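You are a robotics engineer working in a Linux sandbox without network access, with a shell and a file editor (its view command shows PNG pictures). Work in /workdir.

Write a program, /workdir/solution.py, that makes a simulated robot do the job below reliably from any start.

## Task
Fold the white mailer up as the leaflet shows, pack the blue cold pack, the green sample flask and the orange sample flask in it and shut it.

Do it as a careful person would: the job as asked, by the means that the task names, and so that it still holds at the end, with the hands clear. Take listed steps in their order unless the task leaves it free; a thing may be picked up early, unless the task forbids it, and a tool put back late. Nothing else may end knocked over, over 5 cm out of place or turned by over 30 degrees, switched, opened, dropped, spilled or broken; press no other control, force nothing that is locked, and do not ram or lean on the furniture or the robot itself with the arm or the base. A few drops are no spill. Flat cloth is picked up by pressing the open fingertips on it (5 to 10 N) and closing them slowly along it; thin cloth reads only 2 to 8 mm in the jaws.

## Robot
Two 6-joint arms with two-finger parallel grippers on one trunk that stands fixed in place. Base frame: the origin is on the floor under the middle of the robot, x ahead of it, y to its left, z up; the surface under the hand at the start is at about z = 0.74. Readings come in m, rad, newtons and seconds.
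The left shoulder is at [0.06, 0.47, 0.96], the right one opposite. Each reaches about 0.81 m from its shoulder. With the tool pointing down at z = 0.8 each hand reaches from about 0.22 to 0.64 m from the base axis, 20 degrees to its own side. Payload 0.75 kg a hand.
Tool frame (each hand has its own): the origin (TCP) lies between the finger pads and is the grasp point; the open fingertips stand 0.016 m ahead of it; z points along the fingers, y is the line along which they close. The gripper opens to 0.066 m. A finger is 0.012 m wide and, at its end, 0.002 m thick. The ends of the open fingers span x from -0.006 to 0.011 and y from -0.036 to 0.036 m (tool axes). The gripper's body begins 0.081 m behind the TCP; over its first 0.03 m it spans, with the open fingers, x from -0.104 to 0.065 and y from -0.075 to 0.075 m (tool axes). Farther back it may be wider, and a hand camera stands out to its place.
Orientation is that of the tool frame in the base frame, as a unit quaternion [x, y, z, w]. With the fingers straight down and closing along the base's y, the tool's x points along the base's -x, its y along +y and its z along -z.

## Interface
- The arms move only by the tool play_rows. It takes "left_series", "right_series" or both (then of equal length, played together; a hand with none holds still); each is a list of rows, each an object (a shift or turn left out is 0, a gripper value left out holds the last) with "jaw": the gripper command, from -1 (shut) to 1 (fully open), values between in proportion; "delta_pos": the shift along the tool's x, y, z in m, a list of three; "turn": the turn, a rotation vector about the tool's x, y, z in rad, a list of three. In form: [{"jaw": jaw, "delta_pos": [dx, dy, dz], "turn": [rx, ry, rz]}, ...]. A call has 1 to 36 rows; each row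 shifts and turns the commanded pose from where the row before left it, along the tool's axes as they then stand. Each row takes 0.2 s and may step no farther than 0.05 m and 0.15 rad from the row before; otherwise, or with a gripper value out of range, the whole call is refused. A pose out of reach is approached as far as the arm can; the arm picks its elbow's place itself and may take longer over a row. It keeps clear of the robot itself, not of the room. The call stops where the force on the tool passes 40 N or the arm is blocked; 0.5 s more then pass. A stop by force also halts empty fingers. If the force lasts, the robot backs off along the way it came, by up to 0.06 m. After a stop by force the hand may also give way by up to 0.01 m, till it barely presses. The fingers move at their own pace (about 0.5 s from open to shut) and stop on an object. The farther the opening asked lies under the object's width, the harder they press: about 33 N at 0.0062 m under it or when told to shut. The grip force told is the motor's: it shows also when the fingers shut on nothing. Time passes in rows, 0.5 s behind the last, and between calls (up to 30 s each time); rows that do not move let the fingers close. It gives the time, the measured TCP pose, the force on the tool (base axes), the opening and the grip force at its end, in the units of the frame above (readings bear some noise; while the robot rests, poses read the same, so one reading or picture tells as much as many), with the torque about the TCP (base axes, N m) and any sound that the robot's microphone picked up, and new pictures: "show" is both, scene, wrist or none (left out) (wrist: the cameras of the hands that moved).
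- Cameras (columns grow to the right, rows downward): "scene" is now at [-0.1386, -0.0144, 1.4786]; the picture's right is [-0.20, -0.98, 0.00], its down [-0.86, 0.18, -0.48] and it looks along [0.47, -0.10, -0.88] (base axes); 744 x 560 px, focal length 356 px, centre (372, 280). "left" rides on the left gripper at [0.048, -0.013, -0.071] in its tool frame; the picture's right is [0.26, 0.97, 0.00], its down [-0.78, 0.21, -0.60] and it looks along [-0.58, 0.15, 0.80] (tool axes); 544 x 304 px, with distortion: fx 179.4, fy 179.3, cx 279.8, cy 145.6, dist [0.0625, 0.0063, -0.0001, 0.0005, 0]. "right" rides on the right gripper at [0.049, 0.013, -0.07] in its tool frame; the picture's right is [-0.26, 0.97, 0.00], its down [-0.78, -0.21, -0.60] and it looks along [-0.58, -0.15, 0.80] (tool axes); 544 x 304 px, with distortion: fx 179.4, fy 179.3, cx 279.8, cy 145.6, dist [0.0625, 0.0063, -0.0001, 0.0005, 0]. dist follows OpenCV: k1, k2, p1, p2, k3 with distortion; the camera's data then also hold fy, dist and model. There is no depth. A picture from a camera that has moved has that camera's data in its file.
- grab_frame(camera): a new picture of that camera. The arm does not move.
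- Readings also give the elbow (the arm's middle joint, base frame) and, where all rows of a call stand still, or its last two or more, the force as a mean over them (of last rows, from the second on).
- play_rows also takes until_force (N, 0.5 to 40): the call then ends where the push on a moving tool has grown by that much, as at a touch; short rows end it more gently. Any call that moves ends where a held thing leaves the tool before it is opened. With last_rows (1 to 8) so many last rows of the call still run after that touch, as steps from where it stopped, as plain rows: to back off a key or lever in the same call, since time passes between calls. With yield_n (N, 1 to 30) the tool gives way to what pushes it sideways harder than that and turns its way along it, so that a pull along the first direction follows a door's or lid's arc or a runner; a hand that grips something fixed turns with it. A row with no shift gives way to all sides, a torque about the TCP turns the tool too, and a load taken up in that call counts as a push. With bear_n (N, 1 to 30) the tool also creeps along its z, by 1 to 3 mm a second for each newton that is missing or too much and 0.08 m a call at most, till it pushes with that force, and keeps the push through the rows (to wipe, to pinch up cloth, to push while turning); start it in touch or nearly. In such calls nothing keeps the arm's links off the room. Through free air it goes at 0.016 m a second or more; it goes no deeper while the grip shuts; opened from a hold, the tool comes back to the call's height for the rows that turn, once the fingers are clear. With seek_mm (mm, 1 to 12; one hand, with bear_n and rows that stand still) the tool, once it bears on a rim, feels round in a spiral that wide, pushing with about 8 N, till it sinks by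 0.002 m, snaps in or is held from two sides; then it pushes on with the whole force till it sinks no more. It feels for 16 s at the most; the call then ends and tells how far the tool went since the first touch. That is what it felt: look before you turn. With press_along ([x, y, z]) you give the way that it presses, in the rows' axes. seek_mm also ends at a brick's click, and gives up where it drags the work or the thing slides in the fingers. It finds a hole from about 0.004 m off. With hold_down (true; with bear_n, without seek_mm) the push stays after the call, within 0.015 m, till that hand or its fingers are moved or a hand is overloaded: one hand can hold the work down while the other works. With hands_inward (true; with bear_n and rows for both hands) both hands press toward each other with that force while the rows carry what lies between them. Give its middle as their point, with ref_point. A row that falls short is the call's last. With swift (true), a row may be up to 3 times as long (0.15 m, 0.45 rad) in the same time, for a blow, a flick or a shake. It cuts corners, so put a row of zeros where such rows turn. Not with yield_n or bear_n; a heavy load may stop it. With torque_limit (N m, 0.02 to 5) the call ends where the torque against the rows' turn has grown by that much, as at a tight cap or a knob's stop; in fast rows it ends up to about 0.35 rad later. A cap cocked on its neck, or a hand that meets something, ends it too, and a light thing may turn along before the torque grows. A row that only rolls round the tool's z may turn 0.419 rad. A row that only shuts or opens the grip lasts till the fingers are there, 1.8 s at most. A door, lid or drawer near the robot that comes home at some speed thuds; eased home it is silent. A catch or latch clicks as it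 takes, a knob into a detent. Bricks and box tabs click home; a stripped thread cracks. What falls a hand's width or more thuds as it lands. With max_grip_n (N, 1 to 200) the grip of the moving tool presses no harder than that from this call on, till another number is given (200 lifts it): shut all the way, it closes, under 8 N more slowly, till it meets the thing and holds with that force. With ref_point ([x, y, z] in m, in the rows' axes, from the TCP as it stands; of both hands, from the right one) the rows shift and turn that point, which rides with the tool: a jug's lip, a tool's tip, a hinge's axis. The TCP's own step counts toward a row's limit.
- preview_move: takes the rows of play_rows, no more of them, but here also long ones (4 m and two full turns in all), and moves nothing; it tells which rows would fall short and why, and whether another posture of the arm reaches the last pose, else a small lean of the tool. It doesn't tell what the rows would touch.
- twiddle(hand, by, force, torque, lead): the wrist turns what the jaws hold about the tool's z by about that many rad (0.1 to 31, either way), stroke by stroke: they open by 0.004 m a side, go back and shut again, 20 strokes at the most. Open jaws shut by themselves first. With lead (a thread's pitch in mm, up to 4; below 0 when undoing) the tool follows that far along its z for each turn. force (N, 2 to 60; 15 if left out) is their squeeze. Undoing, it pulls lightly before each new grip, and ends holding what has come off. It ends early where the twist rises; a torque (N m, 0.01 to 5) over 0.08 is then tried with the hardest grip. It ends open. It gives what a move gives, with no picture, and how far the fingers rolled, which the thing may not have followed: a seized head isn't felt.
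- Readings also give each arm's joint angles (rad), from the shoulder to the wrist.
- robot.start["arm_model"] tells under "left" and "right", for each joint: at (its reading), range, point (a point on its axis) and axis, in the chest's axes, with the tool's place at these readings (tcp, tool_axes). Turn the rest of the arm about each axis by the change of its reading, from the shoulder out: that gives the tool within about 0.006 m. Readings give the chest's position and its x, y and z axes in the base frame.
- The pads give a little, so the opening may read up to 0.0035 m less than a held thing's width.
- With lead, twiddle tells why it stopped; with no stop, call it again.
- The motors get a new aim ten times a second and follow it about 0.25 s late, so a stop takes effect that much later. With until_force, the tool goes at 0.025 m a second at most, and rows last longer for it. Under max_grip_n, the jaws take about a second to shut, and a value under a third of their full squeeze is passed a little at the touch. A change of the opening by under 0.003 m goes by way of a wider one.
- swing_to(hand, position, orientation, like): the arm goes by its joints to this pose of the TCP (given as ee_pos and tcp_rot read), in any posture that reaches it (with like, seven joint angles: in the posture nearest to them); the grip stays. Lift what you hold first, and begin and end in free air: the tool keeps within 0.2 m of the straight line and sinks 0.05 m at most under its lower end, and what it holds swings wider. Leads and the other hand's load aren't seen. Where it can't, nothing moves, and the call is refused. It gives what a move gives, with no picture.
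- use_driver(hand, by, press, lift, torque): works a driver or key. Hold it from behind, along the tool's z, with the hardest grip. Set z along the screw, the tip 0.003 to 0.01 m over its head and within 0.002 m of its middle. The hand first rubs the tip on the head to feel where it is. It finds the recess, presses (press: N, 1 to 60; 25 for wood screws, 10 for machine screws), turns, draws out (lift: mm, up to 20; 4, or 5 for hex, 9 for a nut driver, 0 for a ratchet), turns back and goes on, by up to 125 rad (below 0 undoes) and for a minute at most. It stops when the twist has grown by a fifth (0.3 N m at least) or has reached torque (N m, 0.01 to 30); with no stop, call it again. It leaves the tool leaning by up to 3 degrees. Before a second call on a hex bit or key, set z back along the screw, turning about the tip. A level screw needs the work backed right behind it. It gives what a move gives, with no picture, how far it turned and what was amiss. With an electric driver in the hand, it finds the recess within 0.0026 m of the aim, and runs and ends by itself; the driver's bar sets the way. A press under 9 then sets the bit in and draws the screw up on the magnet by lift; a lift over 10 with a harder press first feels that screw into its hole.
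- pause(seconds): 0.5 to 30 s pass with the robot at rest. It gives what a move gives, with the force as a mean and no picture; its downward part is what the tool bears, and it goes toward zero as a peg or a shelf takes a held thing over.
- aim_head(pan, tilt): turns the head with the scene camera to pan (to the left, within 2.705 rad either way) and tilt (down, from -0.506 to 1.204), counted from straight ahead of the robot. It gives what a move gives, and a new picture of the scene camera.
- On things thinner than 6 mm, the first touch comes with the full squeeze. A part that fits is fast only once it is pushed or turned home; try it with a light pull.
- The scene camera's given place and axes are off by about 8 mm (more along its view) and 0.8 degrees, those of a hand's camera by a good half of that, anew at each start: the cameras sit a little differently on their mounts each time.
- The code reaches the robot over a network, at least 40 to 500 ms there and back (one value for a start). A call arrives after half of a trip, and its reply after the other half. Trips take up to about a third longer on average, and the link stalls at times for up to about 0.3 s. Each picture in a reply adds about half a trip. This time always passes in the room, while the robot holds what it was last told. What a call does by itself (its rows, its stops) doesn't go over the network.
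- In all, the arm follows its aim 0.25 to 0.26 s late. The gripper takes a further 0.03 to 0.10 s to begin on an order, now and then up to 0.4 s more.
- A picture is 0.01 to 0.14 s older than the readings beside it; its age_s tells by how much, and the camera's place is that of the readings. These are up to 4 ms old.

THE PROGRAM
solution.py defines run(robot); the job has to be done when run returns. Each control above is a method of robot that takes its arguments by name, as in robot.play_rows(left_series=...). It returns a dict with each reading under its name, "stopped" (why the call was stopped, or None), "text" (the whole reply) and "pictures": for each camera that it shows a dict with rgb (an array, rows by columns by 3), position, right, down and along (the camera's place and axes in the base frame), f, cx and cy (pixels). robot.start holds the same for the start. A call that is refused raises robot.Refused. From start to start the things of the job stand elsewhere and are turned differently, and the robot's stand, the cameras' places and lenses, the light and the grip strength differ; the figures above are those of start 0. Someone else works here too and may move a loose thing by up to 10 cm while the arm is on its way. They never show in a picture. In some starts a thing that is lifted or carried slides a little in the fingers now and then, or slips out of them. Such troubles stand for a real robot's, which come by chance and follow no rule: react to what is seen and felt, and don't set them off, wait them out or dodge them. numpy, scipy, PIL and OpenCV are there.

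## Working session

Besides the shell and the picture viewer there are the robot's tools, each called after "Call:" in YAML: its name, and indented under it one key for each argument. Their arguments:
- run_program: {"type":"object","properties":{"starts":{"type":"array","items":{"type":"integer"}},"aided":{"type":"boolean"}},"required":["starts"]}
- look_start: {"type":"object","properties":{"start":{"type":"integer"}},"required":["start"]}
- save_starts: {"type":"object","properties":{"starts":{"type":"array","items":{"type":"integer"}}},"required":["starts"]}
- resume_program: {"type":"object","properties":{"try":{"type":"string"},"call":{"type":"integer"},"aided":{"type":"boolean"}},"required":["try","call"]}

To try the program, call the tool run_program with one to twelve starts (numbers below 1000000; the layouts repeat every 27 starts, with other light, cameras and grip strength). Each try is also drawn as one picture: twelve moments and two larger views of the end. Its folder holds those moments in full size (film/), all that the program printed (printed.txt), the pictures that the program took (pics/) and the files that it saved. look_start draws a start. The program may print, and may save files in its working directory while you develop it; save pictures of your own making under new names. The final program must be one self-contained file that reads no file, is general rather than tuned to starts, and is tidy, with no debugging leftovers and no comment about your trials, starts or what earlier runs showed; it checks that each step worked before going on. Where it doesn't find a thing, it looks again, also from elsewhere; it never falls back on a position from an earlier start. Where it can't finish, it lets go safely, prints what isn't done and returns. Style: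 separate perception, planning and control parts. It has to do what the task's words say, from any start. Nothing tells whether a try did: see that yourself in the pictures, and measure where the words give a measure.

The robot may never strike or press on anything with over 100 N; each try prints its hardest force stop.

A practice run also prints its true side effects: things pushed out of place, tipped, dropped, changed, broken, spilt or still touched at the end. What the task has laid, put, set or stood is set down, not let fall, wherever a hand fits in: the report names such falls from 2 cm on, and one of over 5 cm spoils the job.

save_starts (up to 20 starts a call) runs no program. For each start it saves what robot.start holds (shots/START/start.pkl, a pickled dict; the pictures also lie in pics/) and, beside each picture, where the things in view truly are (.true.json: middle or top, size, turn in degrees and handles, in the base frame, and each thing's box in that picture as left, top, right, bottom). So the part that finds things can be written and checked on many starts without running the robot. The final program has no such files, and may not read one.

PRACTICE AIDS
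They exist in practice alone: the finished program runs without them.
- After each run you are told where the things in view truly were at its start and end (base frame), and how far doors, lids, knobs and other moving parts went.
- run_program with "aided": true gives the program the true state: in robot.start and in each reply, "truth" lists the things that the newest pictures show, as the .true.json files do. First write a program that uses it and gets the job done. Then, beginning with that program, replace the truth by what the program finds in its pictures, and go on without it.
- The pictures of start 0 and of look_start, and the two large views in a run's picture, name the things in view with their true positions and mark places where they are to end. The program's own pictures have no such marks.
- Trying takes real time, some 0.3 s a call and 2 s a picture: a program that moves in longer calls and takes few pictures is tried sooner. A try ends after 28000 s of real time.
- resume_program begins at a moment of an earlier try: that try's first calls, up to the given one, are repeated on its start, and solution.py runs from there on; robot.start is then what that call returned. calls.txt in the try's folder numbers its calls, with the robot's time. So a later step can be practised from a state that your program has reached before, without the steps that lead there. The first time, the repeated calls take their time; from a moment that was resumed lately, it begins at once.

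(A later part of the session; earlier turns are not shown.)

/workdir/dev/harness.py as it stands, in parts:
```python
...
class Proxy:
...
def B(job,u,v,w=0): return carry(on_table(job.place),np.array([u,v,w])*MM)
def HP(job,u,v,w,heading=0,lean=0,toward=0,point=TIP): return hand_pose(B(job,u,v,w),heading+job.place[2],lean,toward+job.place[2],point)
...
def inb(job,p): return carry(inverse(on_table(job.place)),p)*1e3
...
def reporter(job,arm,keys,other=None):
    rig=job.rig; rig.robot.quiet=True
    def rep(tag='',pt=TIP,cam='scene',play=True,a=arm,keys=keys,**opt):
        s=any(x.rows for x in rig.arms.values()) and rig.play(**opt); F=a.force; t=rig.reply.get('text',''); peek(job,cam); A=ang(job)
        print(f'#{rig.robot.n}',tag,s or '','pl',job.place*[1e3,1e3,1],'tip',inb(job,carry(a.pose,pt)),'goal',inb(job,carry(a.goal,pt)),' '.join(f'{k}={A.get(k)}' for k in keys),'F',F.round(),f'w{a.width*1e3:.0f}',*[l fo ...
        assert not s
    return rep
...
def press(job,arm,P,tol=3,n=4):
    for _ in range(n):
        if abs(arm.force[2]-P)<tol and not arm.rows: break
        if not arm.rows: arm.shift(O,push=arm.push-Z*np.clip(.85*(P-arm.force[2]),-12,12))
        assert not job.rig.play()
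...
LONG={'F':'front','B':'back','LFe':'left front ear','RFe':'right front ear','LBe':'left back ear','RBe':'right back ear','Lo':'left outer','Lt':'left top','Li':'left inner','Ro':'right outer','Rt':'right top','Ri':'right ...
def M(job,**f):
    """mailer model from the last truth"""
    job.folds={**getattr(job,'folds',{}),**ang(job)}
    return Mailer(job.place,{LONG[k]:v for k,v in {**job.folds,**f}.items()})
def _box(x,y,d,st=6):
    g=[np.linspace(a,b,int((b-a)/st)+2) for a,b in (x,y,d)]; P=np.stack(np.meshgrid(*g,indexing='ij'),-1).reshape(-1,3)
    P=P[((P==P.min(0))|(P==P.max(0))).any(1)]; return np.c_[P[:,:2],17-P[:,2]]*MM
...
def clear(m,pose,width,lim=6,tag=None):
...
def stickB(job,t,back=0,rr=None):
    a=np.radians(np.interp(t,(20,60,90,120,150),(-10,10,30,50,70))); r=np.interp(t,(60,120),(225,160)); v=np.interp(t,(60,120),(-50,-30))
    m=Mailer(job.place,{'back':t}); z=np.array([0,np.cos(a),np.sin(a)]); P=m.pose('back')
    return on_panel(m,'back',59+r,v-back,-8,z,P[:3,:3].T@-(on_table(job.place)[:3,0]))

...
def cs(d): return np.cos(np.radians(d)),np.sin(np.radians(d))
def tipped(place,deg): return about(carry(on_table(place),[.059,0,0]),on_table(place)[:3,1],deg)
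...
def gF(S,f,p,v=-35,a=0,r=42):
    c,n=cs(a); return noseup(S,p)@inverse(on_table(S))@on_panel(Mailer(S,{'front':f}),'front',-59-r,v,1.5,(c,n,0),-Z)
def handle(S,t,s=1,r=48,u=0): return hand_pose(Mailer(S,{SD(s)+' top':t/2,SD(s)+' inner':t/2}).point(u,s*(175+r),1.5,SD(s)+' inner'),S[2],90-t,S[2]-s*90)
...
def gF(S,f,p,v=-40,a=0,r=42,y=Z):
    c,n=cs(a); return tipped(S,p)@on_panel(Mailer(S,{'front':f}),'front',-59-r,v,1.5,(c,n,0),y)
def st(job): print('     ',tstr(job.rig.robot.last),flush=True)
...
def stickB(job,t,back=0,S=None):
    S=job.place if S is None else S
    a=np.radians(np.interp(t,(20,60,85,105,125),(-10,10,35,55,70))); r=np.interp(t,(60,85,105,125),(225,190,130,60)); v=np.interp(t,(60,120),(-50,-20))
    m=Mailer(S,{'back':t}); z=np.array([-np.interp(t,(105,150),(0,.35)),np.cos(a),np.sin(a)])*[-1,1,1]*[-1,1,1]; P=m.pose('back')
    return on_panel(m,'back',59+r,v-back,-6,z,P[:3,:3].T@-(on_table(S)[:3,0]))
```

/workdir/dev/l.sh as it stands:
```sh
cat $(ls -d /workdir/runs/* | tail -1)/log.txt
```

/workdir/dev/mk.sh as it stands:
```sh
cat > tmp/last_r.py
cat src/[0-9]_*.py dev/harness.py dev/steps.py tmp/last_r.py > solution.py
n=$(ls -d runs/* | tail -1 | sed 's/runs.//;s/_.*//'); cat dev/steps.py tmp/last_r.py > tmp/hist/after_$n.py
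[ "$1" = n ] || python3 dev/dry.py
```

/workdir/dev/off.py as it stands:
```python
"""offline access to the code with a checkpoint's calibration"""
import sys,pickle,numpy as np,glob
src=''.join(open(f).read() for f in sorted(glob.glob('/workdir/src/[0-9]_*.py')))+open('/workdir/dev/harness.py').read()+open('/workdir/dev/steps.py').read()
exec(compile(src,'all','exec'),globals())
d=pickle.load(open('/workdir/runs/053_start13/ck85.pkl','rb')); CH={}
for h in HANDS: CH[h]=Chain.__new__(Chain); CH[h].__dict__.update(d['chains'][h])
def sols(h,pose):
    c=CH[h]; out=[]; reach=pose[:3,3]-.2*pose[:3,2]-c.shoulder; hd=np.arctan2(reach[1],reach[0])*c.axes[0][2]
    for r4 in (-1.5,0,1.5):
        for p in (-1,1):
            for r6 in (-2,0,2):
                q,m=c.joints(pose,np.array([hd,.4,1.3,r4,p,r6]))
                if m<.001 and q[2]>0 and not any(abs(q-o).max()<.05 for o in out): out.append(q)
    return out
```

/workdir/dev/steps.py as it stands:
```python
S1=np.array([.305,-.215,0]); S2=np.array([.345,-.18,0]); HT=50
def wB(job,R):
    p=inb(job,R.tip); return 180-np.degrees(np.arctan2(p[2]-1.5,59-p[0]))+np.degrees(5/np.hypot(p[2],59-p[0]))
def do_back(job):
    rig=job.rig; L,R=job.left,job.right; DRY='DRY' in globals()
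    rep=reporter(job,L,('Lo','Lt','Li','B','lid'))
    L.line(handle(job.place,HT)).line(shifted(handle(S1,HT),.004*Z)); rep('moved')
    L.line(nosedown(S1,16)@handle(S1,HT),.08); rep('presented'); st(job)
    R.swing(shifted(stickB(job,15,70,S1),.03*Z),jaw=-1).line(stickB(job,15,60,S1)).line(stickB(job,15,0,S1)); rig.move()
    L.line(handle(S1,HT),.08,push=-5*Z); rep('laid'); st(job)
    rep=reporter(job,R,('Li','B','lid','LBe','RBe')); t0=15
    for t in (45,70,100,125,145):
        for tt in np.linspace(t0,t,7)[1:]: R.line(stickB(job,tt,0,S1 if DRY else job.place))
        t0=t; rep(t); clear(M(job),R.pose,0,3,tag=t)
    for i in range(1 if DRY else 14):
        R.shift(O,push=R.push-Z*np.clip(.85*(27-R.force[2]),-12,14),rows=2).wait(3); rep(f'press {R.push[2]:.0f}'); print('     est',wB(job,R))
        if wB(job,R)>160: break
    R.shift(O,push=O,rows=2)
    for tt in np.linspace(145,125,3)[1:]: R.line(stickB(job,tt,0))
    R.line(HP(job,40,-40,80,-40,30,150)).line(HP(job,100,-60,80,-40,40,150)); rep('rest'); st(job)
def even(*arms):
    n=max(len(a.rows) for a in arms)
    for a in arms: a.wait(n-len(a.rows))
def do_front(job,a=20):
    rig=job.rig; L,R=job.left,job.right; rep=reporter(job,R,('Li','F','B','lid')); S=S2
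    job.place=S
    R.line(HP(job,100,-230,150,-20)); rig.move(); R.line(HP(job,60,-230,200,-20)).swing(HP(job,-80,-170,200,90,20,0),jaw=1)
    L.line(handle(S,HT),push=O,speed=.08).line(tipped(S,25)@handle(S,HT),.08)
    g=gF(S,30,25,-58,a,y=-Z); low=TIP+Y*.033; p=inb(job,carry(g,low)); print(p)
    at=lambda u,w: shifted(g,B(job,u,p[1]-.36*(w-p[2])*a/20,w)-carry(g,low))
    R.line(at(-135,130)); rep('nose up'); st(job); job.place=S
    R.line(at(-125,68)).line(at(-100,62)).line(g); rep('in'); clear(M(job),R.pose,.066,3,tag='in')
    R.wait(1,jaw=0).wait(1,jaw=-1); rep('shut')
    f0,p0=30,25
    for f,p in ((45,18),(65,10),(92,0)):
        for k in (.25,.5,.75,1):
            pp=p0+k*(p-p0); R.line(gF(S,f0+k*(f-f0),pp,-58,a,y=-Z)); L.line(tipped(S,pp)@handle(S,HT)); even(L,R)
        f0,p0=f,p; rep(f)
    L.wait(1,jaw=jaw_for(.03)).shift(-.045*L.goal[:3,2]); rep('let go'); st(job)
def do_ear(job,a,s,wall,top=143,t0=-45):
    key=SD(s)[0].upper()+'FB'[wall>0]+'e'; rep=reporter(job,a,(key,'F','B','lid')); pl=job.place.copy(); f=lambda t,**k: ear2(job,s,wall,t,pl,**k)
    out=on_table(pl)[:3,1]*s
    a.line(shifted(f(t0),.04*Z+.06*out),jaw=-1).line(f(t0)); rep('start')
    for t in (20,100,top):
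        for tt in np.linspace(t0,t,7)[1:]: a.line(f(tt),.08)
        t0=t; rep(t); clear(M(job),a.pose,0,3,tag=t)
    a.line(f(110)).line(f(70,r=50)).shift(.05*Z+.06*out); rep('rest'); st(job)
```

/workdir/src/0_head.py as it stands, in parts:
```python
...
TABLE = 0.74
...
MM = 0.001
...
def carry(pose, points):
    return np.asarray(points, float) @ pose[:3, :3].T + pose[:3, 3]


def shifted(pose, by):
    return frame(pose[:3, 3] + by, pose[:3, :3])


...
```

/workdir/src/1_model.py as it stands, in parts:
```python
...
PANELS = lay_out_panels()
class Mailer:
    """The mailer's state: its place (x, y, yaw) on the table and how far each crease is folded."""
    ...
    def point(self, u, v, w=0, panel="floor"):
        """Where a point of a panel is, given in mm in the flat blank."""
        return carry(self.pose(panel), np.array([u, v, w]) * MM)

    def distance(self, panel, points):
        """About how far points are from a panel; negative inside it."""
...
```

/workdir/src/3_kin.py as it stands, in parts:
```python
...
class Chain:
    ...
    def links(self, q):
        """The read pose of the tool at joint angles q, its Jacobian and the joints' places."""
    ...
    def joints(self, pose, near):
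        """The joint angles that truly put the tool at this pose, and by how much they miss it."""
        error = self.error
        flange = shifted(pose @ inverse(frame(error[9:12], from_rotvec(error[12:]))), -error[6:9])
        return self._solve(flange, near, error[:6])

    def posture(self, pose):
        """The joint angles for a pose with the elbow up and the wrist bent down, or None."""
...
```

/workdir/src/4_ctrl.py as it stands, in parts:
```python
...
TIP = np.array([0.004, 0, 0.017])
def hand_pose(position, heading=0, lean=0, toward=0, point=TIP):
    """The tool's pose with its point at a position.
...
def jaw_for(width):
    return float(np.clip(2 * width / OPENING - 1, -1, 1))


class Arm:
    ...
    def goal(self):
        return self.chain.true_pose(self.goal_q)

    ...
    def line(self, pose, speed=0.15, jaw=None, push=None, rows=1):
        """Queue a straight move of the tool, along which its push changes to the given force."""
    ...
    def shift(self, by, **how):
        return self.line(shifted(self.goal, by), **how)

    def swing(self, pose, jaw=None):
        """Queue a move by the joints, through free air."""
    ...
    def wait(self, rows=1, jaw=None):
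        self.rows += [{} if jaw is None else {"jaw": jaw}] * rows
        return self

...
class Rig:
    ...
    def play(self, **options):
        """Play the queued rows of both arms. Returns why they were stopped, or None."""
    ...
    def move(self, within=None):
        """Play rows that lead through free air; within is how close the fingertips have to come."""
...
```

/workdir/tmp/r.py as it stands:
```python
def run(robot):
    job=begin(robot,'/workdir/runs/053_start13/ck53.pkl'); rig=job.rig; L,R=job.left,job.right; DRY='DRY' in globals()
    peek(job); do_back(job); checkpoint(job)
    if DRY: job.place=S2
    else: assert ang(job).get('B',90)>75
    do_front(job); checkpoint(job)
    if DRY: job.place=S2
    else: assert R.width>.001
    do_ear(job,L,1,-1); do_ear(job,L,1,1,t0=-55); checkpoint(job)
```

View /workdir/runs/063_start13/film.png

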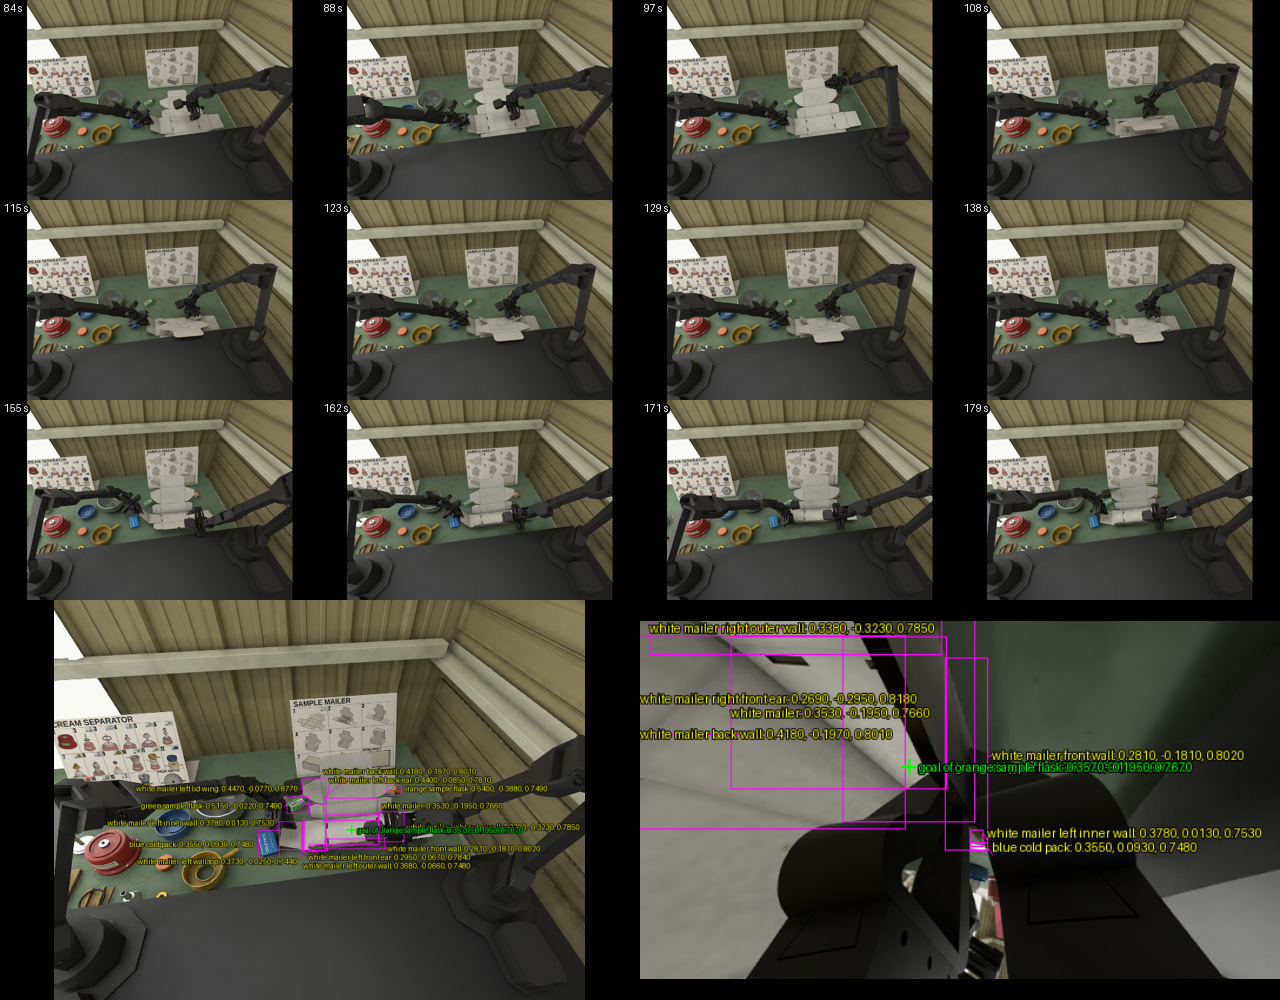

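```bash
cd /workdir; cat > tmp/e.py <<'E'
exec(open('/workdir/dev/off.py').read())
np.set_printoptions(precision=2)
c=CH['right']; print(c.limits.T)
for a in (0,10,20):
  q=c.posture(gF(S2,30,25,-58,a,y=-Z))
  for f,p in ((30,25),(45,18),(55,14),(65,10),(78,5),(92,0)):
    g=gF(S2,f,p,-58,a,y=-Z); q,m=c.joints(g,q); P,J,pts=c.links(q)
    print(a,f,q,round(m,4),'wrist',pts[4],'elbow',pts[2], 'mount',carry(P,[-.12,0,-.11]))
for n in (112,114):
    d=pickle.load(open(f'runs/063_start13/shot{n}_scene.pkl','rb')); print(d['arms']['right'][2])
E
python3 tmp/e.py
```

```text
[[-3.05 -1.82  0.03 -3.05 -1.83 -3.05]
 [ 3.05  1.22  3.11  3.05  2.2   3.05]]
0 30 [ 1.2   0.09  2.47 -1.08  0.68  0.48] 0.0 wrist [ 0.15 -0.24  1.  ] elbow [ 0.09 -0.39  1.25] mount [ 0.2  -0.12  0.92]
0 45 [ 1.11  0.1   2.43 -0.85  0.6   0.2 ] 0.0 wrist [ 0.18 -0.24  1.01] elbow [ 0.1  -0.39  1.25] mount [ 0.21 -0.12  0.92]
0 55 [ 1.04  0.11  2.39 -0.64  0.58 -0.06] 0.0 wrist [ 0.2  -0.24  1.01] elbow [ 0.11 -0.39  1.25] mount [ 0.23 -0.12  0.92]
0 65 [ 0.96  0.14  2.34 -0.42  0.58 -0.32] 0.0 wrist [ 0.22 -0.24  1.01] elbow [ 0.12 -0.39  1.25] mount [ 0.24 -0.12  0.92]
0 78 [ 0.87  0.2   2.27 -0.17  0.64 -0.63] 0.0 wrist [ 0.26 -0.24  1.01] elbow [ 0.14 -0.38  1.24] mount [ 0.26 -0.12  0.92]
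0 92 [ 0.78  0.29  2.17  0.04  0.75 -0.88] 0.0 wrist [ 0.3  -0.24  1.  ] elbow [ 0.16 -0.37  1.23] mount [ 0.28 -0.12  0.91]
10 30 [ 1.13  0.02  2.59 -1.4   0.49  0.72] 0.0 wrist [ 0.15 -0.27  1.  ] elbow [ 0.09 -0.41  1.26] mount [ 0.19 -0.14  0.94]
10 45 [ 1.03  0.02  2.55 -1.07  0.37  0.35] 0.0 wrist [ 0.18 -0.27  1.01] elbow [ 0.09 -0.41  1.26] mount [ 0.2  -0.14  0.94]
10 55 [ 0.95  0.04  2.5  -0.68  0.34 -0.09] 0.0 wrist [ 0.2  -0.27  1.01] elbow [ 0.1  -0.41  1.26] mount [ 0.22 -0.14  0.94]
10 65 [ 0.88  0.08  2.45 -0.27  0.36 -0.53] 0.0 wrist [ 0.22 -0.27  1.01] elbow [ 0.11 -0.41  1.25] mount [ 0.23 -0.14  0.94]
10 78 [ 0.78  0.14  2.37  0.09  0.45 -0.93] 0.0 wrist [ 0.26 -0.27  1.01] elbow [ 0.13 -0.4   1.25] mount [ 0.26 -0.14  0.93]
10 92 [ 0.69  0.24  2.27  0.29  0.61 -1.17] 0.0 wrist [ 0.3  -0.27  1.  ] elbow [ 0.16 -0.39  1.24] mount [ 0.28 -0.14  0.93]
20 30 [ 1.02 -0.02  2.7  -2.08  0.36  1.29] 0.0 wrist [ 0.16 -0.31  0.99] elbow [ 0.09 -0.43  1.26] mount [ 0.18 -0.17  0.95]
20 45 [ 0.92 -0.01  2.65 -1.96  0.18  1.13] 0.0 wrist [ 0.18 -0.31  1.  ] elbow [ 0.09 -0.43  1.26] mount [ 0.2  -0.17  0.95]
20 55 [ 0.84  0.01  2.6  -0.66  0.07 -0.2 ] 0.0 wrist [ 0.2  -0.31  1.  ] elbow [ 0.1  -0.42  1.26] mount [ 0.21 -0.17  0.95]
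20 65 [ 0.77  0.05  2.55  0.55  0.17 -1.43] 0.0 wrist [ 0.23 -0.31  1.  ] elbow [ 0.11 -0.42  1.26] mount [ 0.23 -0.17  0.95]
20 78 [ 0.68  0.12  2.46  0.67  0.34 -1.59] 0.0 wrist [ 0.26 -0.31  1.  ] elbow [ 0.13 -0.41  1.25] mount [ 0.25 -0.17  0.95]
20 92 [ 0.59  0.22  2.35  0.68  0.53 -1.62] 0.0 wrist [ 0.3  -0.31  0.99] elbow [ 0.16 -0.4   1.24] mount [ 0.28 -0.17  0.94]
[ 0.84  0.02  2.61 -0.79  0.07 -0.09]
[ 0.83  0.03  2.6  -0.43  0.08 -0.45]
```

```bash
cd /workdir
python3 - <<'E'
s=open('dev/steps.py').read()
a=s.index("    for t in (45,70,100,125,145):"); b=s.index("def even")
s=s[:a]+'''    pl=lambda: S1 if DRY else job.place
    for t in (45,70,100):
        for tt in np.linspace(t0,t,7)[1:]: R.line(stickB(job,tt,0,pl()))
        t0=t; rep(t); clear(M(job),R.pose,0,3,tag=t)
    for t in (115,128,142): R.line(pressB(pl(),t))
    rep('down'); clear(M(job),R.pose,0,3,tag=t); d=R.goal[:3,2]
    for i in range(1 if DRY else 10):
        R.shift(O,push=R.push+d*np.clip(.85*(25-R.force[2]),-12,16),rows=2).wait(2); rep(f'press {R.push[2]:.0f}'); print('     est',wB(job,R))
        if wB(job,R)>160: break
    R.shift(O,push=O,rows=2)
    for t in (128,110,90,75): R.line(pressB(pl(),t))
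    rep('rest'); st(job)
def pressB(S,t): return hand_pose(Mailer(S,{'back':t}).point(59+66,-15,-2,'back'),S[2]+90,np.interp(t,(110,142),(45,17)),S[2]+180)
'''+s[b:]
a=s.index("def do_front"); b=s.index("def do_ear")
s=s[:a]+'''def do_front(job,a=0):
    rig=job.rig; L,R=job.left,job.right; rep=reporter(job,R,('Li','F','B','lid')); S=S2
    R.shift(.03*X+.03*Z).line(HP(job,120,-230,150,60)); rig.move(); job.place=S
    R.line(HP(job,40,-230,200,60)).swing(HP(job,-80,-170,200,90,20,0),jaw=1)
    L.line(handle(S,HT),push=O,speed=.08).line(tipped(S,25)@handle(S,HT),.08)
    g=gF(S,30,25,-58,a,y=-Z); low=TIP+Y*.033; p=inb(job,carry(g,low))
    at=lambda u,w: shifted(g,B(job,u,p[1],w)-carry(g,low))
    R.line(at(-135,130)); rep('nose up'); st(job); job.place=S
    R.line(at(-125,68)).line(at(-100,62)).line(g); rep('in'); clear(M(job),R.pose,.066,3,tag='in')
    R.wait(1,jaw=0).wait(1,jaw=-1); rep('shut')
    f0,p0=30,25
    for f,p in ((45,18),(65,10),(92,0)):
        for k in (.25,.5,.75,1):
            pp=p0+k*(p-p0); R.line(gF(S,f0+k*(f-f0),pp,-58,a,y=-Z)); L.line(tipped(S,pp)@handle(S,HT)); even(L,R)
        f0,p0=f,p; rep(f)
    L.shift(O,push=-4*Z); rig.play(); R.wait(1,jaw=-1).line(gF(S,92,0,-58,20,y=-Z),rows=6); rep('lean',max_grip_n=4); st(job)
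    R.wait(2,jaw=-1); rep('hard',max_grip_n=200)
    L.shift(O,push=O).wait(1,jaw=jaw_for(.03)).shift(-.045*L.goal[:3,2]); rig.play(); press(job,R,12); rep('let go'); st(job)
'''+s[b:]
open('dev/steps.py','w').write(s)
E
sh dev/mk.sh < tmp/r.py
```

```text
dry ok, sim s 63
```

Call:
resume_program:
  try: "053_start13"
  call: 53
  aided: true

```text
start 13: the program ran to its end; ended at 175 s after 74 calls; force stops 0; side effects: sample box front is still touched; sample box left back ear is still touched; picture: runs/064_start13/film.png
truly, at the start (base frame, m): white mailer middle [0.295, -0.243, 0.741], turned -92.0 degrees; blue cold pack middle [0.355, 0.093, 0.748], turned 11.0 degrees; white mailer inside top [0.299, -0.243, 0.743], turned -92.0 degrees; green sample flask middle [0.508, -0.024, 0.749], turned -65.0 degrees; orange sample flask middle [0.545, -0.453, 0.749], turned -124.0 degrees; white mailer right back ear middle [0.386, -0.362, 0.741], turned to 0.0 degrees (shut 90.0, open 0.0); white mailer right lid wing middle [0.482, -0.359, 0.741], turned to 0.0 degrees (shut 90.0, open 0.0); white mailer left inner wall middle [0.303, -0.031, 0.741], turned to 0.0 degrees (shut 90.0, open 0.0); white mailer left wall top middle [0.301, -0.071, 0.741], turned to 0.0 degrees (shut 90.0, open 0.0); white mailer left outer wall middle [0.3, -0.112, 0.741], turned to -0.0 degrees (shut 90.0, open 0.0); white mailer right wall top middle [0.289, -0.414, 0.741], turned to 0.0 degrees (shut 90.0, open 0.0); white mailer right outer wall middle [0.291, -0.374, 0.741], turned to -0.0 degrees (shut 90.0, open 0.0); white mailer right inner wall middle [0.288, -0.455, 0.741], turned to 0.0 degrees (shut 90.0, open 0.0); white mailer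 back wall middle [0.392, -0.246, 0.741], turned to -0.0 degrees (shut 90.0, open 0.0); white mailer lid middle [0.487, -0.249, 0.741], turned to -0.0 degrees (shut 90.0, open 0.0); white mailer left front ear middle [0.204, -0.123, 0.741], turned to -0.0 degrees (shut 90.0, open 0.0)
truly, at the end (base frame, m): white mailer middle [0.33, -0.194, 0.741], turned -86.0 degrees; blue cold pack middle [0.355, 0.093, 0.748], turned 11.0 degrees; white mailer inside top [0.334, -0.194, 0.743], turned -86.0 degrees; green sample flask middle [0.509, -0.021, 0.749], turned -63.0 degrees; orange sample flask middle [0.54, -0.388, 0.749], turned -125.0 degrees; white mailer left back ear middle [0.362, -0.106, 0.781], turned to 99.9 degrees (shut 90.0, open 0.0); white mailer left front ear middle [0.288, -0.097, 0.778], turned to 69.2 degrees (shut 90.0, open 0.0); white mailer left outer wall middle [0.32, -0.063, 0.742], turned to -0.0 degrees (shut 90.0, open 0.0); white mailer right front ear middle [0.28, -0.314, 0.778], turned to 0.3 degrees (shut 90.0, open 0.0); white mailer front wall middle [0.271, -0.198, 0.779], turned to 90.1 degrees (shut 90.0, open 0.0); white mailer left wall top middle [0.317, -0.023, 0.742], turned to 0.2 degrees (shut 90.0, open 0.0); white mailer right outer wall middle [0.34, -0.325, 0.742], turned to 0.1 degrees (shut 90.0, open 0.0); white mailer back wall middle [0.394, -0.189, 0.779], turned to 82.0 degrees (shut 90.0, open 0.0); white mailer left lid wing middle [0.403, -0.078, 0.871], turned to -0.0 degrees (shut 90.0, open 0.0); white mailer left inner wall middle [0.314, 0.015, 0.755], turned to 20.5 degrees (shut 90.0, open 0.0); white mailer right wall top middle [0.343, -0.365, 0.742], turned to -0.1 degrees (shut 90.0, open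 0.0)
truly, parts that move: white mailer right back ear turns from 90 (shut) to 0 (open) degrees: 0 at the start, -67.9 to 0 on the way, -29.1 at the end; white mailer right lid wing turns from 90 (shut) to 0 (open) degrees: 0 at the start, -2.4 to 0.7 on the way, -1.1 at the end; white mailer left inner wall turns from 90 (shut) to 0 (open) degrees: 0 at the start, 0 to 40.8 on the way, 20.5 at the end; white mailer left wall top turns from 90 (shut) to 0 (open) degrees: 0 at the start, 0 to 14.2 on the way, 0.2 at the end; white mailer left outer wall turns from 90 (shut) to 0 (open) degrees: -0 at the start, -0.3 to 9.4 on the way, -0 at the end; white mailer right wall top turns from 90 (shut) to 0 (open) degrees: 0 at the start, -0.1 to 0 on the way, -0.1 at the end; white mailer right outer wall turns from 90 (shut) to 0 (open) degrees: -0 at the start, -1 to 0.5 on the way, 0.1 at the end; white mailer right inner wall turns from 90 (shut) to 0 (open) degrees: 0 at the start, -0.1 to 0 on the way, -0.1 at the end
```

```bash
cd /workdir; sh dev/l.sh | cut -c1-220
```

```text
#54 t0 grab scene base [0.294, -0.242, 0.741] yaw -2 tilt 0 | Lo=6 Lt=14 Li=19 
#56 moved  pl [ 305.4 -213.3    0.3] tip [ -0.9 200.8  47.5] goal [  0.7 203.5  45.2] Lo=8.4 Lt=13.6 Li=26.7 B=-0.4 lid=None F [ 5. -8. -5.] w2
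#58 presented  pl [ 303.2 -211.5    0.5] tip [-14.5 201.2  79.1] goal [-13.1 201.8  76.6] Lo=8.9 Lt=13.1 Li=26.8 B=-1.5 lid=None F [ 3. -6. -7.] w2
      base [0.298, -0.213, 0.774] yaw 0 tilt 16 | F=4 B=-2 Lo=9 Lt=13 Li=27
#61 laid  pl [ 305.6 -205.1   -0.4] tip [ -1.7 201.   37.4] goal [ -1.8 195.3  41.2] Lo=6.1 Lt=13.9 Li=37.5 B=7.9 lid=5.6 F [-4.  8.  4.] w2
      base [0.3, -0.207, 0.756] yaw 0 tilt 7 | B=8 LFe=5 LBe=2 Lo=6 Lt=14 Li=38 lid=6 Rw=1 flap=1
#63 45  pl [ 298.7 -206.5   -2.1] tip [235.  -46.2 147.9] goal [231.7 -41.5 155.3] Li=38.5 B=27.7 lid=12.1 LBe=1.4 RBe=0.0 F [11.  0. -7.] w0
   clear 45 f+/flap 2; f-/flap -1
#65 70  pl [ 298.5 -206.9   -1.9] tip [142.  -47.1 194.9] goal [138.3 -45.1 197.2] Li=39.1 B=59.6 lid=9.8 LBe=-1.6 RBe=0.0 F [ 9. -1. -6.] w0
   clear 70 f+/lid 3; f+/flap -1; f-/flap -1
#67 100  pl [ 297.6 -206.8   -2.4] tip [ 44.  -29.7 144.7] goal [ 42.3 -29.8 145.6] Li=39.2 B=93.3 lid=7.1 LBe=-1.4 RBe=0.0 F [-6. -2.  4.] w0
   clear 100 f+/lid -1; f-/lid -1
#69 down  pl [ 295.6 -207.1   -2.4] tip [ 16.3 -18.2  44.7] goal [ 11.2 -14.6  44.9] Li=39.3 B=135.2 lid=0.7 LBe=-1.4 RBe=-0.8 F [8. 2. 0.] w0
   clear 142 f+/back -1; f-/back -1
#71 press -15  pl [ 292.6 -206.9   -3.1] tip [ 12.8 -17.9  41.8] goal [ 14.4 -14.5  44.9] Li=39.5 B=139.3 lid=0.7 LBe=-5.6 RBe=-5.5 F [ 7. -2.  8.] w0
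     est 143.4977953570992
#73 press -29  pl [ 289.8 -206.3   -3.7] tip [ 10.9 -18.4  37.3] goal [ 17.3 -14.7  44.9] Li=40.0 B=144.7 lid=0.8 LBe=-16.0 RBe=-16.0 F [11. -2. 14.] w0
     est 148.05023534809914
#75 press -38  pl [ 286.  -206.3   -4.6] tip [  7.5 -17.7  33.8] goal [ 21.4 -14.1  44.9] Li=40.3 B=148.5 lid=0.9 LBe=-26.7 RBe=-26.7 F [11. -2. 18.] w0
     est 152.54822057147084
#77 press -44  pl [ 286.  -206.3   -4.6] tip [  5.9 -17.9  31.2] goal [ 21.4 -14.1  44.9] Li=40.3 B=151.2 lid=-2.7 LBe=-36.4 RBe=-36.4 F [12. -2. 20.] w0
     est 155.4250444300838
#79 press -48  pl [ 284.2 -206.3   -5. ] tip [  4.6 -17.9  27.7] goal [ 23.3 -13.8  44.9] Li=40.5 B=154.8 lid=-9.5 LBe=-50.5 RBe=-50.5 F [14. -1. 18.] w0
     est 158.96665111906816
#81 press -54  pl [ 280.  -206.3   -5.8] tip [  2.4 -18.2  23. ] goal [ 27.6 -13.1  44.9] Li=40.7 B=159.9 lid=-19.7 LBe=-67.9 RBe=-67.9 F [14.  0. 15.] w0
     est 163.89290011581963
#83 rest  pl [ 283.6 -208.2   -4.8] tip [ 75.  -15.5  60.3] goal [ 75.4 -14.8  64.3] Li=40.7 B=92.3 lid=-4.7 LBe=-32.6 RBe=-32.6 F [-9. -4.  2.] w0
      base [0.278, -0.21, 0.742] yaw -5 tilt 1 | B=92 LFe=1 LBe=-33 RBe=-33 Lt=9 Li=41 lid=-5 Rw=-1 flap=1
== checkpoint 83 
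#86 nose up  pl [ 341.1 -178.    -2.7] tip [-100.7  -67.8  146.3] goal [-101.2  -64.8  148.9] Li=37.1 F=1.0 B=92.6 lid=None F [ 0. -6.  1.] w66
      base [0.336, -0.18, 0.774] yaw -3 tilt 27 | F=1 B=93 LFe=1 LBe=-29 Lo=2 Lt=8 Li=37
#88 in  pl [ 343.1 -177.6   -2.2] tip [-65.9 -65.2  84.6] goal [-67.1 -63.   85.6] Li=37.7 F=1.5 B=92.5 lid=None F [-1. -2. -7.] w66
   clear in 
#90 shut  pl [ 347.5 -176.8   -1.2] tip [-70.2 -62.8  86.6] goal [-72.6 -62.8  85.6] Li=38.5 F=22.6 B=90.0 lid=None F [-0.  3. -0.] w2
#92 45  pl [ 344.5 -177.6   -1.2] tip [-69.2 -62.6  74.4] goal [-70.  -61.9  75.3] Li=37.9 F=38.8 B=90.0 lid=None F [-5. -4.  1.] w2
#94 65  pl [ 343.5 -176.6   -0.5] tip [-65.2 -62.5  61.7] goal [-65.8 -61.9  62.5] Li=38.1 F=58.8 B=89.8 lid=None F [-5. -4.  1.] w2
#96 92  pl [ 345.5 -176.4    0.1] tip [-58.4 -62.2  41.9] goal [-58.1 -61.5  43.5] Li=37.8 F=86.2 B=87.9 lid=None F [-7. -3.  2.] w2
#99 lean  pl [ 345.5 -175.2    0.8] tip [-61.6 -60.7  42.9] goal [-58.9 -61.9  43.5] Li=39.5 F=81.0 B=87.6 lid=None F [4. 6. 0.] w4
      base [0.34, -0.177, 0.748] yaw 1 tilt 5 | F=81 B=88 LFe=-1 LBe=-24 RBe=-29 Lo=0 Lt=10 Li=40 Ro=-1
#101 hard  pl [ 343.5 -175.8    0.7] tip [-59.1 -60.4  42.9] goal [-56.8 -61.5  43.5] Li=39.5 F=85.8 B=87.4 lid=None F [ 3.  7. -0.] w2
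#107 let go  pl [ 336.5 -191.2    3.8] tip [-59.3 -62.3  30.5] goal [-52.1 -43.4  43.5] Li=20.5 F=89.7 B=85.9 lid=None F [2. 2. 6.] w2
      base [0.331, -0.193, 0.741] yaw 4 tilt 0 | F=90 B=86 LBe=-25 RBe=-29 Li=20
== checkpoint 107 
#109 start  pl [ 336.5 -191.2    3.8] tip [-93.  118.2  29.3] goal [-92.9 116.9  27. ] LFe=-1.3 F=89.7 B=85.9 lid=None F [-3.  9.  3.] w0
#111 20  pl [ 336.7 -192.2    3.6] tip [-58.1 131.8  28.3] goal [-49.6 132.9  27. ] LFe=20.9 F=90.0 B=85.9 lid=None F [-8.  8.  3.] w0
   clear 20 f+/left front ear -1
#113 100  pl [ 336.7 -192.2    3.6] tip [-15.1  92.2  27.1] goal [-16.3  88.4  27. ] LFe=95.3 F=90.1 B=85.9 lid=None F [-5. 10.  4.] w0
   clear 100 f+/left front ear 1; f-/left front ear 0
#115 143  pl [ 336.5 -192.2    3.8] tip [-23.7  63.4  27.2] goal [-29.1  59.7  27. ] LFe=133.8 F=90.0 B=85.9 lid=None F [-6. 13.  4.] w0
   clear 143 f+/left front ear 1; f-/left front ear -1
#117 rest  pl [ 336.3 -192.2    4.1] tip [-14.3 171.8  77.8] goal [-12.8 172.8  77. ] LFe=69.2 F=90.0 B=85.9 lid=None F [  5. -10.  -4.] w0
      base [0.331, -0.194, 0.741] yaw 4 tilt 0 | F=90 B=86 LFe=69 LBe=-25 Li=20
#119 start  pl [ 336.1 -192.2    4.1] tip [ 95.7 111.   28.5] goal [ 97.3 110.5  27. ] LBe=-22.8 F=90.0 B=86.0 lid=None F [-9. 10.  4.] w0
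#121 20  pl [ 335.9 -192.2    4.1] tip [ 50.7 132.8  25.5] goal [ 49.4 132.1  27. ] LBe=16.9 F=90.1 B=93.0 lid=None F [ 8. -8. -8.] w0
   clear 20 f-/left back ear -1
#123 100  pl [ 335.5 -192.2    4.3] tip [20.1 96.4 26.9] goal [16.9 87.3 27. ] LBe=87.7 F=90.1 B=92.2 lid=None F [-2.  7.  7.] w0 left hand out of reach, approached as far as the arm can: row 6 (row 6: the arm can't take
   clear 100 f+/left back ear 0; f-/left back ear -1
#125 143  pl [ 335.5 -192.2    4.3] tip [32.4 67.1 28.6] goal [30.1 58.5 27. ] LBe=137.7 F=90.1 B=83.9 lid=-4.6 F [-3. 13.  5.] w0
   clear 143 f+/left back ear 1; f-/left front ear -1; f-/left back ear 2; rail/left wing -1
#127 rest  pl [ 335.5 -192.2    4.3] tip [17.2 87.3 25.9] goal [ 15.2 171.7  77. ] LBe=99.9 F=90.1 B=82.0 lid=None F [ 6. -9. -9.] w0 left hand out of reach, approached as far as the arm can: row 2 (row 2: the arm can't 
      base [0.33, -0.194, 0.741] yaw 4 tilt 0 | F=90 B=82 LFe=69 LBe=100 Li=20
== checkpoint 127 
```

```bash
cd /workdir; cat > dev/design.py <<'E'
"""offline design of hand orientations"""
exec(open('/workdir/dev/off.py').read())
from scipy.spatial import cKDTree
np.set_printoptions(precision=2)
def _f2():
    P=[]
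    for d in np.r_[0,6,12,np.arange(20,90,9.)]:
        h=min(5+22*d/67,27); c=4*max(0,1-d/67); t=min(2.4+25.6*d/62,28)
        P.append(np.array([[c+i*h,j*t,17-d] for i in (-1,0,1) for j in (0,1)])*MM)
    return np.vstack(P)
F2=_f2(); BODY2={'rail':_box((-23,23),(-75,75),(89,117),14),'cube':_box((40,63),(-25,25),(87,107),14),'mount':_box((-120,-23),(-25,25),(107,152),16),'wrist':_box((-32,32),(-32,32),(117,240),22)}
def cloud2(pose,width):
    f=F2+Y*max(width,0)/2; return {k:carry(pose,p) for k,p in {'f':np.vstack([f,f*[1,-1,1]]),**BODY2}.items()}
DEEP=np.tile(17-F2[:,2]*1e3,2)
def arm_cloud(hand,pose,width,q=None):
    c=CH[hand]; q=c.posture(pose) if q is None else q; P=[*cloud2(pose,width).values()]
    if q is not None:
        pts=c.links(q)[2]; line=np.linspace(pts[4],pts[2],12); P+= [line+d*.03 for d in (X,-X,Y,-Y,Z,-Z)]
    return np.vstack(P)
def obstacles(p):
    """distance of points to the plate, the wall, the leaflet, the tank and the nozzle"""
    return {'plate':np.maximum(p[:,0]-.167,p[:,2]-.83).min(),'wall':(p[:,1]+.57).min(),'tank':np.maximum(np.hypot(p[:,0]-.515,p[:,1]-.245)-.085,p[:,2]-.825).min(),
            'nozzle':np.maximum(np.hypot(p[:,0]-.31,p[:,1]-.2)-.075,p[:,2]-.79).min(),'leaflet':np.maximum(.65-p[:,0],p[:,2]-1.05).min()}
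def margins(hand,pose,m,width,q0,touch=(),other=None,ignore=()):
    """name -> (value, wanted)"""
    c=CH[hand]; q,miss=c.joints(pose,q0); out={'miss':(-miss*3e3,0),'q5':(abs(q[4])*60,22),'q3':(q[2]*60,30),'lim':(min((q-c.limits[:,0])[[0,1,3,4,5]].min(),(c.limits[:,1]-q).min())*60,12)}
    C=cloud2(pose,width); allp=np.vstack(list(C.values())); cut=np.cumsum([len(v) for v in C.values()])[:-1]
    for name in PANELS:
        if name in ignore: continue
        d=m.distance(name,allp)*1e3
        for part,dd in zip(C,np.split(d,cut)):
            if part=='f':
                if name in touch: out[f'f/{name}']=((dd-.05*DEEP)[DEEP>15].min()*2,0)
                else: out[f'f/{name}']=(dd.min(),4)
            else: out[f'{part}/{name}']=(dd.min(),14)
    body=allp[cut[0]:]; out['table']=((body[:,2].min()-TABLE)*1e3,28); out['f/table']=(((C['f'][:,2]-TABLE)*1e3-.1*DEEP)[DEEP>15].min(),0)
    for k,v in obstacles(allp).items(): out[k]=(v*1e3,20)
    if other is not None: out['other']=(other.query(arm_cloud(hand,pose,width,q))[0].min()*1e3,28)
    return out,q
def ori(x): return x[0],np.hypot(x[1],x[2]),np.degrees(np.arctan2(x[2],x[1]))
def bad(out,slack=.5): return '; '.join(f'{k} {v:.0f}' for k,(v,w) in out.items() if v<w-slack)
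def design(hand,stages,guess,stay=.03,smooth=.06,other=None,fix=()):
    """stages: dicts with p (point in the mailer's frame, mm), m, width, touch, point; guess: (heading, lean, toward) each"""
    other=None if other is None else cKDTree(other); prev=None; q=None; res=[]
    for st_,g in zip(stages,guess):
        m=st_['m']; x0=np.array([g[0],g[1]*cs(g[2])[0],g[1]*cs(g[2])[1]],float); oth=cKDTree(st_['other']) if 'other' in st_ else other
        def pose(x): h,l,t=ori(x); return hand_pose(m.point(*st_['p']),h+m.place[2],l,t+m.place[2],st_.get('point',TIP))
        if q is None or st_.get('fresh'):
            q=CH[hand].posture(pose(x0))
            if q is None: q=(sols(hand,pose(x0)) or [np.array([0,.4,1.3,0,1.4,0])])[0]
        ev=lambda x: margins(hand,pose(x),m,st_.get('width',0),q,st_.get('touch',()),oth,st_.get('ignore',()))
        def r(x): return np.r_[[max(w-v,0) for v,w in ev(x)[0].values()],stay*(x-x0)*[.5,1,1],smooth*(x-(x0 if prev is None else prev))*[.5,1,1]]
        x=x0 if stay>9 else optimize.least_squares(r,x0,diff_step=None,x_scale=5,max_nfev=25,jac=lambda x:np.stack([(r(x+d)-r(x-d))/2 for d in np.eye(3)],1)).x
        out,q=ev(x); prev=x; res.append(pose(x)); print(st_.get('tag',''),np.round(st_['p']),np.round(ori(x)),'q',q,bad(out),flush=True)
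    return res
def check(hand,poses,ms,width=0,touch=(),other=None,q=None):
    other=None if other is None else cKDTree(other)
    for i,(p,m) in enumerate(zip(poses,ms)):
        if q is None: q=CH[hand].posture(p)
        if q is None: q=(sols(hand,p) or [np.array([0,.4,1.3,0,1.4,0])])[0]
        out,q=margins(hand,p,m,width[i] if np.ndim(width) else width,q,touch,other); print(i,'q',q,bad(out))
def MF(S,**f): return Mailer(S,{LONG[k]:v for k,v in f.items()})
def ear_point(s,wall,t,r=43,w=27,off=5):
    c,n=cs(t); return wall*(59-r*n+off*c),s*(90+r*c+off*n),w
E
cat > tmp/e.py <<'E'
exec(open('/workdir/dev/design.py').read())
import time; t0=time.time()
S=np.array([.34,-.185,0]); oth=arm_cloud('right',gF(S,90,0,-58,20,y=-Z),0)
ts=(-50,-20,20,50,80,110,140)
st=[dict(tag=t,p=ear_point(1,1,t),m=MF(S,F=90,B=90,LFe=72,LBe=max(t,-25),Li=21),touch=('left back ear','left front ear')) for t in ts]
for G in ([(-95,48,-95)]*3+[(-100,38,-90),(-120,28,-70),(-150,25,-40),(-170,25,-20)],[(150,45,-95)]*3+[(160,38,-90),(170,28,-70),(175,25,-40),(180,25,-20)],[(90,40,-95)]*3+[(100,38,-90),(120,28,-70),(130,25,-40),(140,25,-20)]):
    design('left',st,G,other=oth); print(time.time()-t0)
E
python3 tmp/e.py
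```

```text
-50 [ 95. 114.  27.] [-95.  47. -96.] q [ 0.77  1.03  1.05  1.02  0.77 -1.55] 
-20 [ 78. 129.  27.] [-97.  53. -97.] q [ 0.75  0.96  1.26  1.32  0.75 -1.91] 
20 [ 49. 132.  27.] [-94.  49. -95.] q [ 0.81  0.88  1.38  1.26  0.66 -1.8 ] f/left back ear -2; mount/left wing 9; cube/left inner 13
50 [ 29. 121.  27.] [-101.   47.  -91.] q [ 0.88  0.84  1.44  1.27  0.54 -1.92] 
80 [ 18. 102.  27.] [-129.   29.  -59.] q [ 1.09  0.86  1.24 -0.03  0.56 -1.13] rail/left wing -1
110 [17. 80. 27.] [-149.   27.  -35.] q [ 1.18  0.99  0.96 -0.32  0.83 -1.24] f/left front ear -3; f/left back ear -1
140 [28. 60. 27.] [-160.   31.  -30.] q [ 1.2   1.09  0.79 -0.42  0.89 -1.38] lim 8; cube/lid 12; f/left front ear -2; rail/left front ear 9; cube/left wing 12
15.040867328643799
-50 [ 95. 114.  27.] [149.  48. -97.] q [ 0.77  1.02  1.08 -2.07 -0.74 -0.49] f/left back ear -1; rail/left wing 4; table 27
-20 [ 78. 129.  27.] [150.  45. -95.] q [ 0.79  0.93  1.25 -2.07 -0.65 -0.51] rail/left wing 4
20 [ 49. 132.  27.] [150.  45. -95.] q [ 0.82  0.86  1.39 -1.99 -0.59 -0.59] 
50 [ 29. 121.  27.] [169.  41. -93.] q [ 0.89  0.84  1.39 -2.13 -0.54 -0.08] 
80 [ 18. 102.  27.] [179.  23. -90.] q [ 1.01  0.94  1.05 -2.83 -0.8   0.81] cube/left wing 4; wrist/left wing 12
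110 [17. 80. 27.] [192.  32. -75.] q [ 1.05  0.9   1.18 -2.84 -0.51  1.04] cube/left wing 2
140 [28. 60. 27.] [220.  12. -65.] q [ 1.09  1.22  0.03 -3.05 -1.47  1.78] miss -85; q3 2; lim 0; f/lid 1; rail/lid 1; cube/lid 2; wrist/lid -1; wrist/flap 6; f/left back ear -2; rail/left wing 13; cube/left wing -0; wrist/left wing 3; other 3
30.58505654335022
-50 [ 95. 114.  27.] [ 90.  40. -95.] q [0.8  1.02 1.01 0.8  0.78 1.87] f/left back ear -1
-20 [ 78. 129.  27.] [ 100.   40. -100.] q [0.79 0.97 1.12 0.87 0.8  1.98] f/left back ear -1; cube/left wing 13
20 [ 49. 132.  27.] [ 89.  39. -94.] q [0.84 0.86 1.34 0.92 0.63 1.72] cube/left wing 5; nozzle 16
50 [ 29. 121.  27.] [ 104.   36. -100.] q [0.89 0.88 1.26 0.77 0.72 2.17] cube/left wing 2
80 [ 18. 102.  27.] [110.  35. -73.] q [1.03 0.82 1.39 0.43 0.37 2.59] 
110 [17. 80. 27.] [110.  12. -38.] q [ 1.12  1.21  0.46 -0.07  1.29  3.04] q3 28; lim 1; rail/lid 10; cube/lid 13; f/left front ear -2; f/left back ear -2; rail/left wing -1
140 [28. 60. 27.] [ 98.  30. -15.] q [ 1.22  1.22  0.52 -0.44  1.15  3.05] miss -1; lim 0; rail/front 1; rail/lid 5; f/left front ear -6; rail/left front ear 4; f/left back ear -4; rail/left wing 7
44.26336073875427
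```

```bash
cd /workdir; cat > tmp/e.py <<'E'
exec(open('/workdir/dev/design.py').read())
S=np.array([.34,-.185,0]); oth=arm_cloud('right',gF(S,90,0,-58,20,y=-Z),0)
ts=(50,80,110,135)
st=[dict(tag=t,p=ear_point(1,1,t),m=MF(S,F=90,B=90,LFe=max(72,t-25),LBe=max(t,-25),Li=21),touch=('left back ear','left front ear')) for t in ts]
for G in ([(-95,50,-90)]*4,[(-75,50,-90)]*4):
    design('left',st,G,other=oth)
print('front')
ts=(-30,20,60,100,140)
st=[dict(tag=t,p=ear_point(1,-1,t),m=MF(S,F=90,B=90,LFe=t,LBe=-25,Li=21),touch=('left front ear',)) for t in ts]
design('left',st,[(-90,32,-90)]*5,other=oth)
print('nudge')
st=[dict(tag=t,p=(u,75,40),m=MF(S,F=90,B=t,LFe=72,LBe=75,Li=21),touch=('back','left back ear')) for t,u in ((80,85),(80,72),(92,61))]
design('left',st,[(-100,48,-105)]*5,other=oth)
E
python3 tmp/e.py
```

```text
50 [ 29. 121.  27.] [-96.  49. -89.] q [ 0.88  0.83  1.48  1.41  0.51 -1.99] 
80 [ 18. 102.  27.] [-93.  50. -90.] q [ 0.91  0.86  1.45  1.47  0.5  -1.95] 
110 [17. 80. 27.] [-100.   50.  -94.] q [ 0.92  0.93  1.3   1.3   0.57 -1.85] rail/left wing 4; wrist/left wing 8
135 [25. 63. 27.] [-89.  55. -85.] q [ 0.96  0.94  1.31  1.59  0.44 -1.98] rail/left wing 4; wrist/left wing 9
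50 [ 29. 121.  27.] [-88.  50. -83.] q [ 0.9   0.81  1.54  1.6   0.42 -2.05] 
80 [ 18. 102.  27.] [-75.  52. -90.] q [ 0.91  0.86  1.46  1.56  0.52 -1.73] mount/left wing 3; cube/left inner 12
110 [17. 80. 27.] [-77.  55. -81.] q [ 0.98  0.88  1.46  1.9   0.37 -2.11] 
135 [25. 63. 27.] [-43.  55. -79.] q [ 0.99  0.92  1.36  1.77  0.34 -1.39] q5 20; mount/left wing 3; table 26
front
-30 [-85. 125.  27.] [-116.   13.  -92.] q [ 1.18  0.81  1.26  0.15  0.88 -0.93] 
20 [-49. 132.  27.] [-111.   17.  -91.] q [ 1.1   0.8   1.3   0.22  0.8  -0.97] 
60 [-24. 116.  27.] [-97.  25. -81.] q [ 1.08  0.8   1.32  0.27  0.63 -0.81] 
100 [-16.  87.  27.] [-94.  37. -76.] q [ 1.08  0.82  1.39  0.47  0.35 -0.95] q5 21; rail/left wing 13; other 27
140 [-28.  60.  27.] [-47.  56. -70.] q [ 1.14  0.85  1.54  2.87  0.25 -2.51] q5 15; lim 11; f/front 0; f/left front ear -6; table 23
nudge
80 [85 75 40] [-119.   62. -107.] q [ 0.76  1.22  0.76 -1.88 -0.96  1.14] lim 0; rail/left wing 12; mount/left wing 2; table 26
80 [72 75 40] [-56.  67. -95.] q [ 0.79  1.08  1.12 -1.48 -0.76  1.71] lim 8; f/left back ear -4; f/left wing 0; rail/left wing 6; mount/left wing 8; table 17
92 [61 75 40] [-100.   48. -104.] q [ 0.84  1.1   0.86 -2.19 -0.86  1.71] lim 8; mount/lid 5; mount/flap 4; f/left back ear -5; rail/left wing -1; mount/left wing -1; wrist/left wing 5
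```

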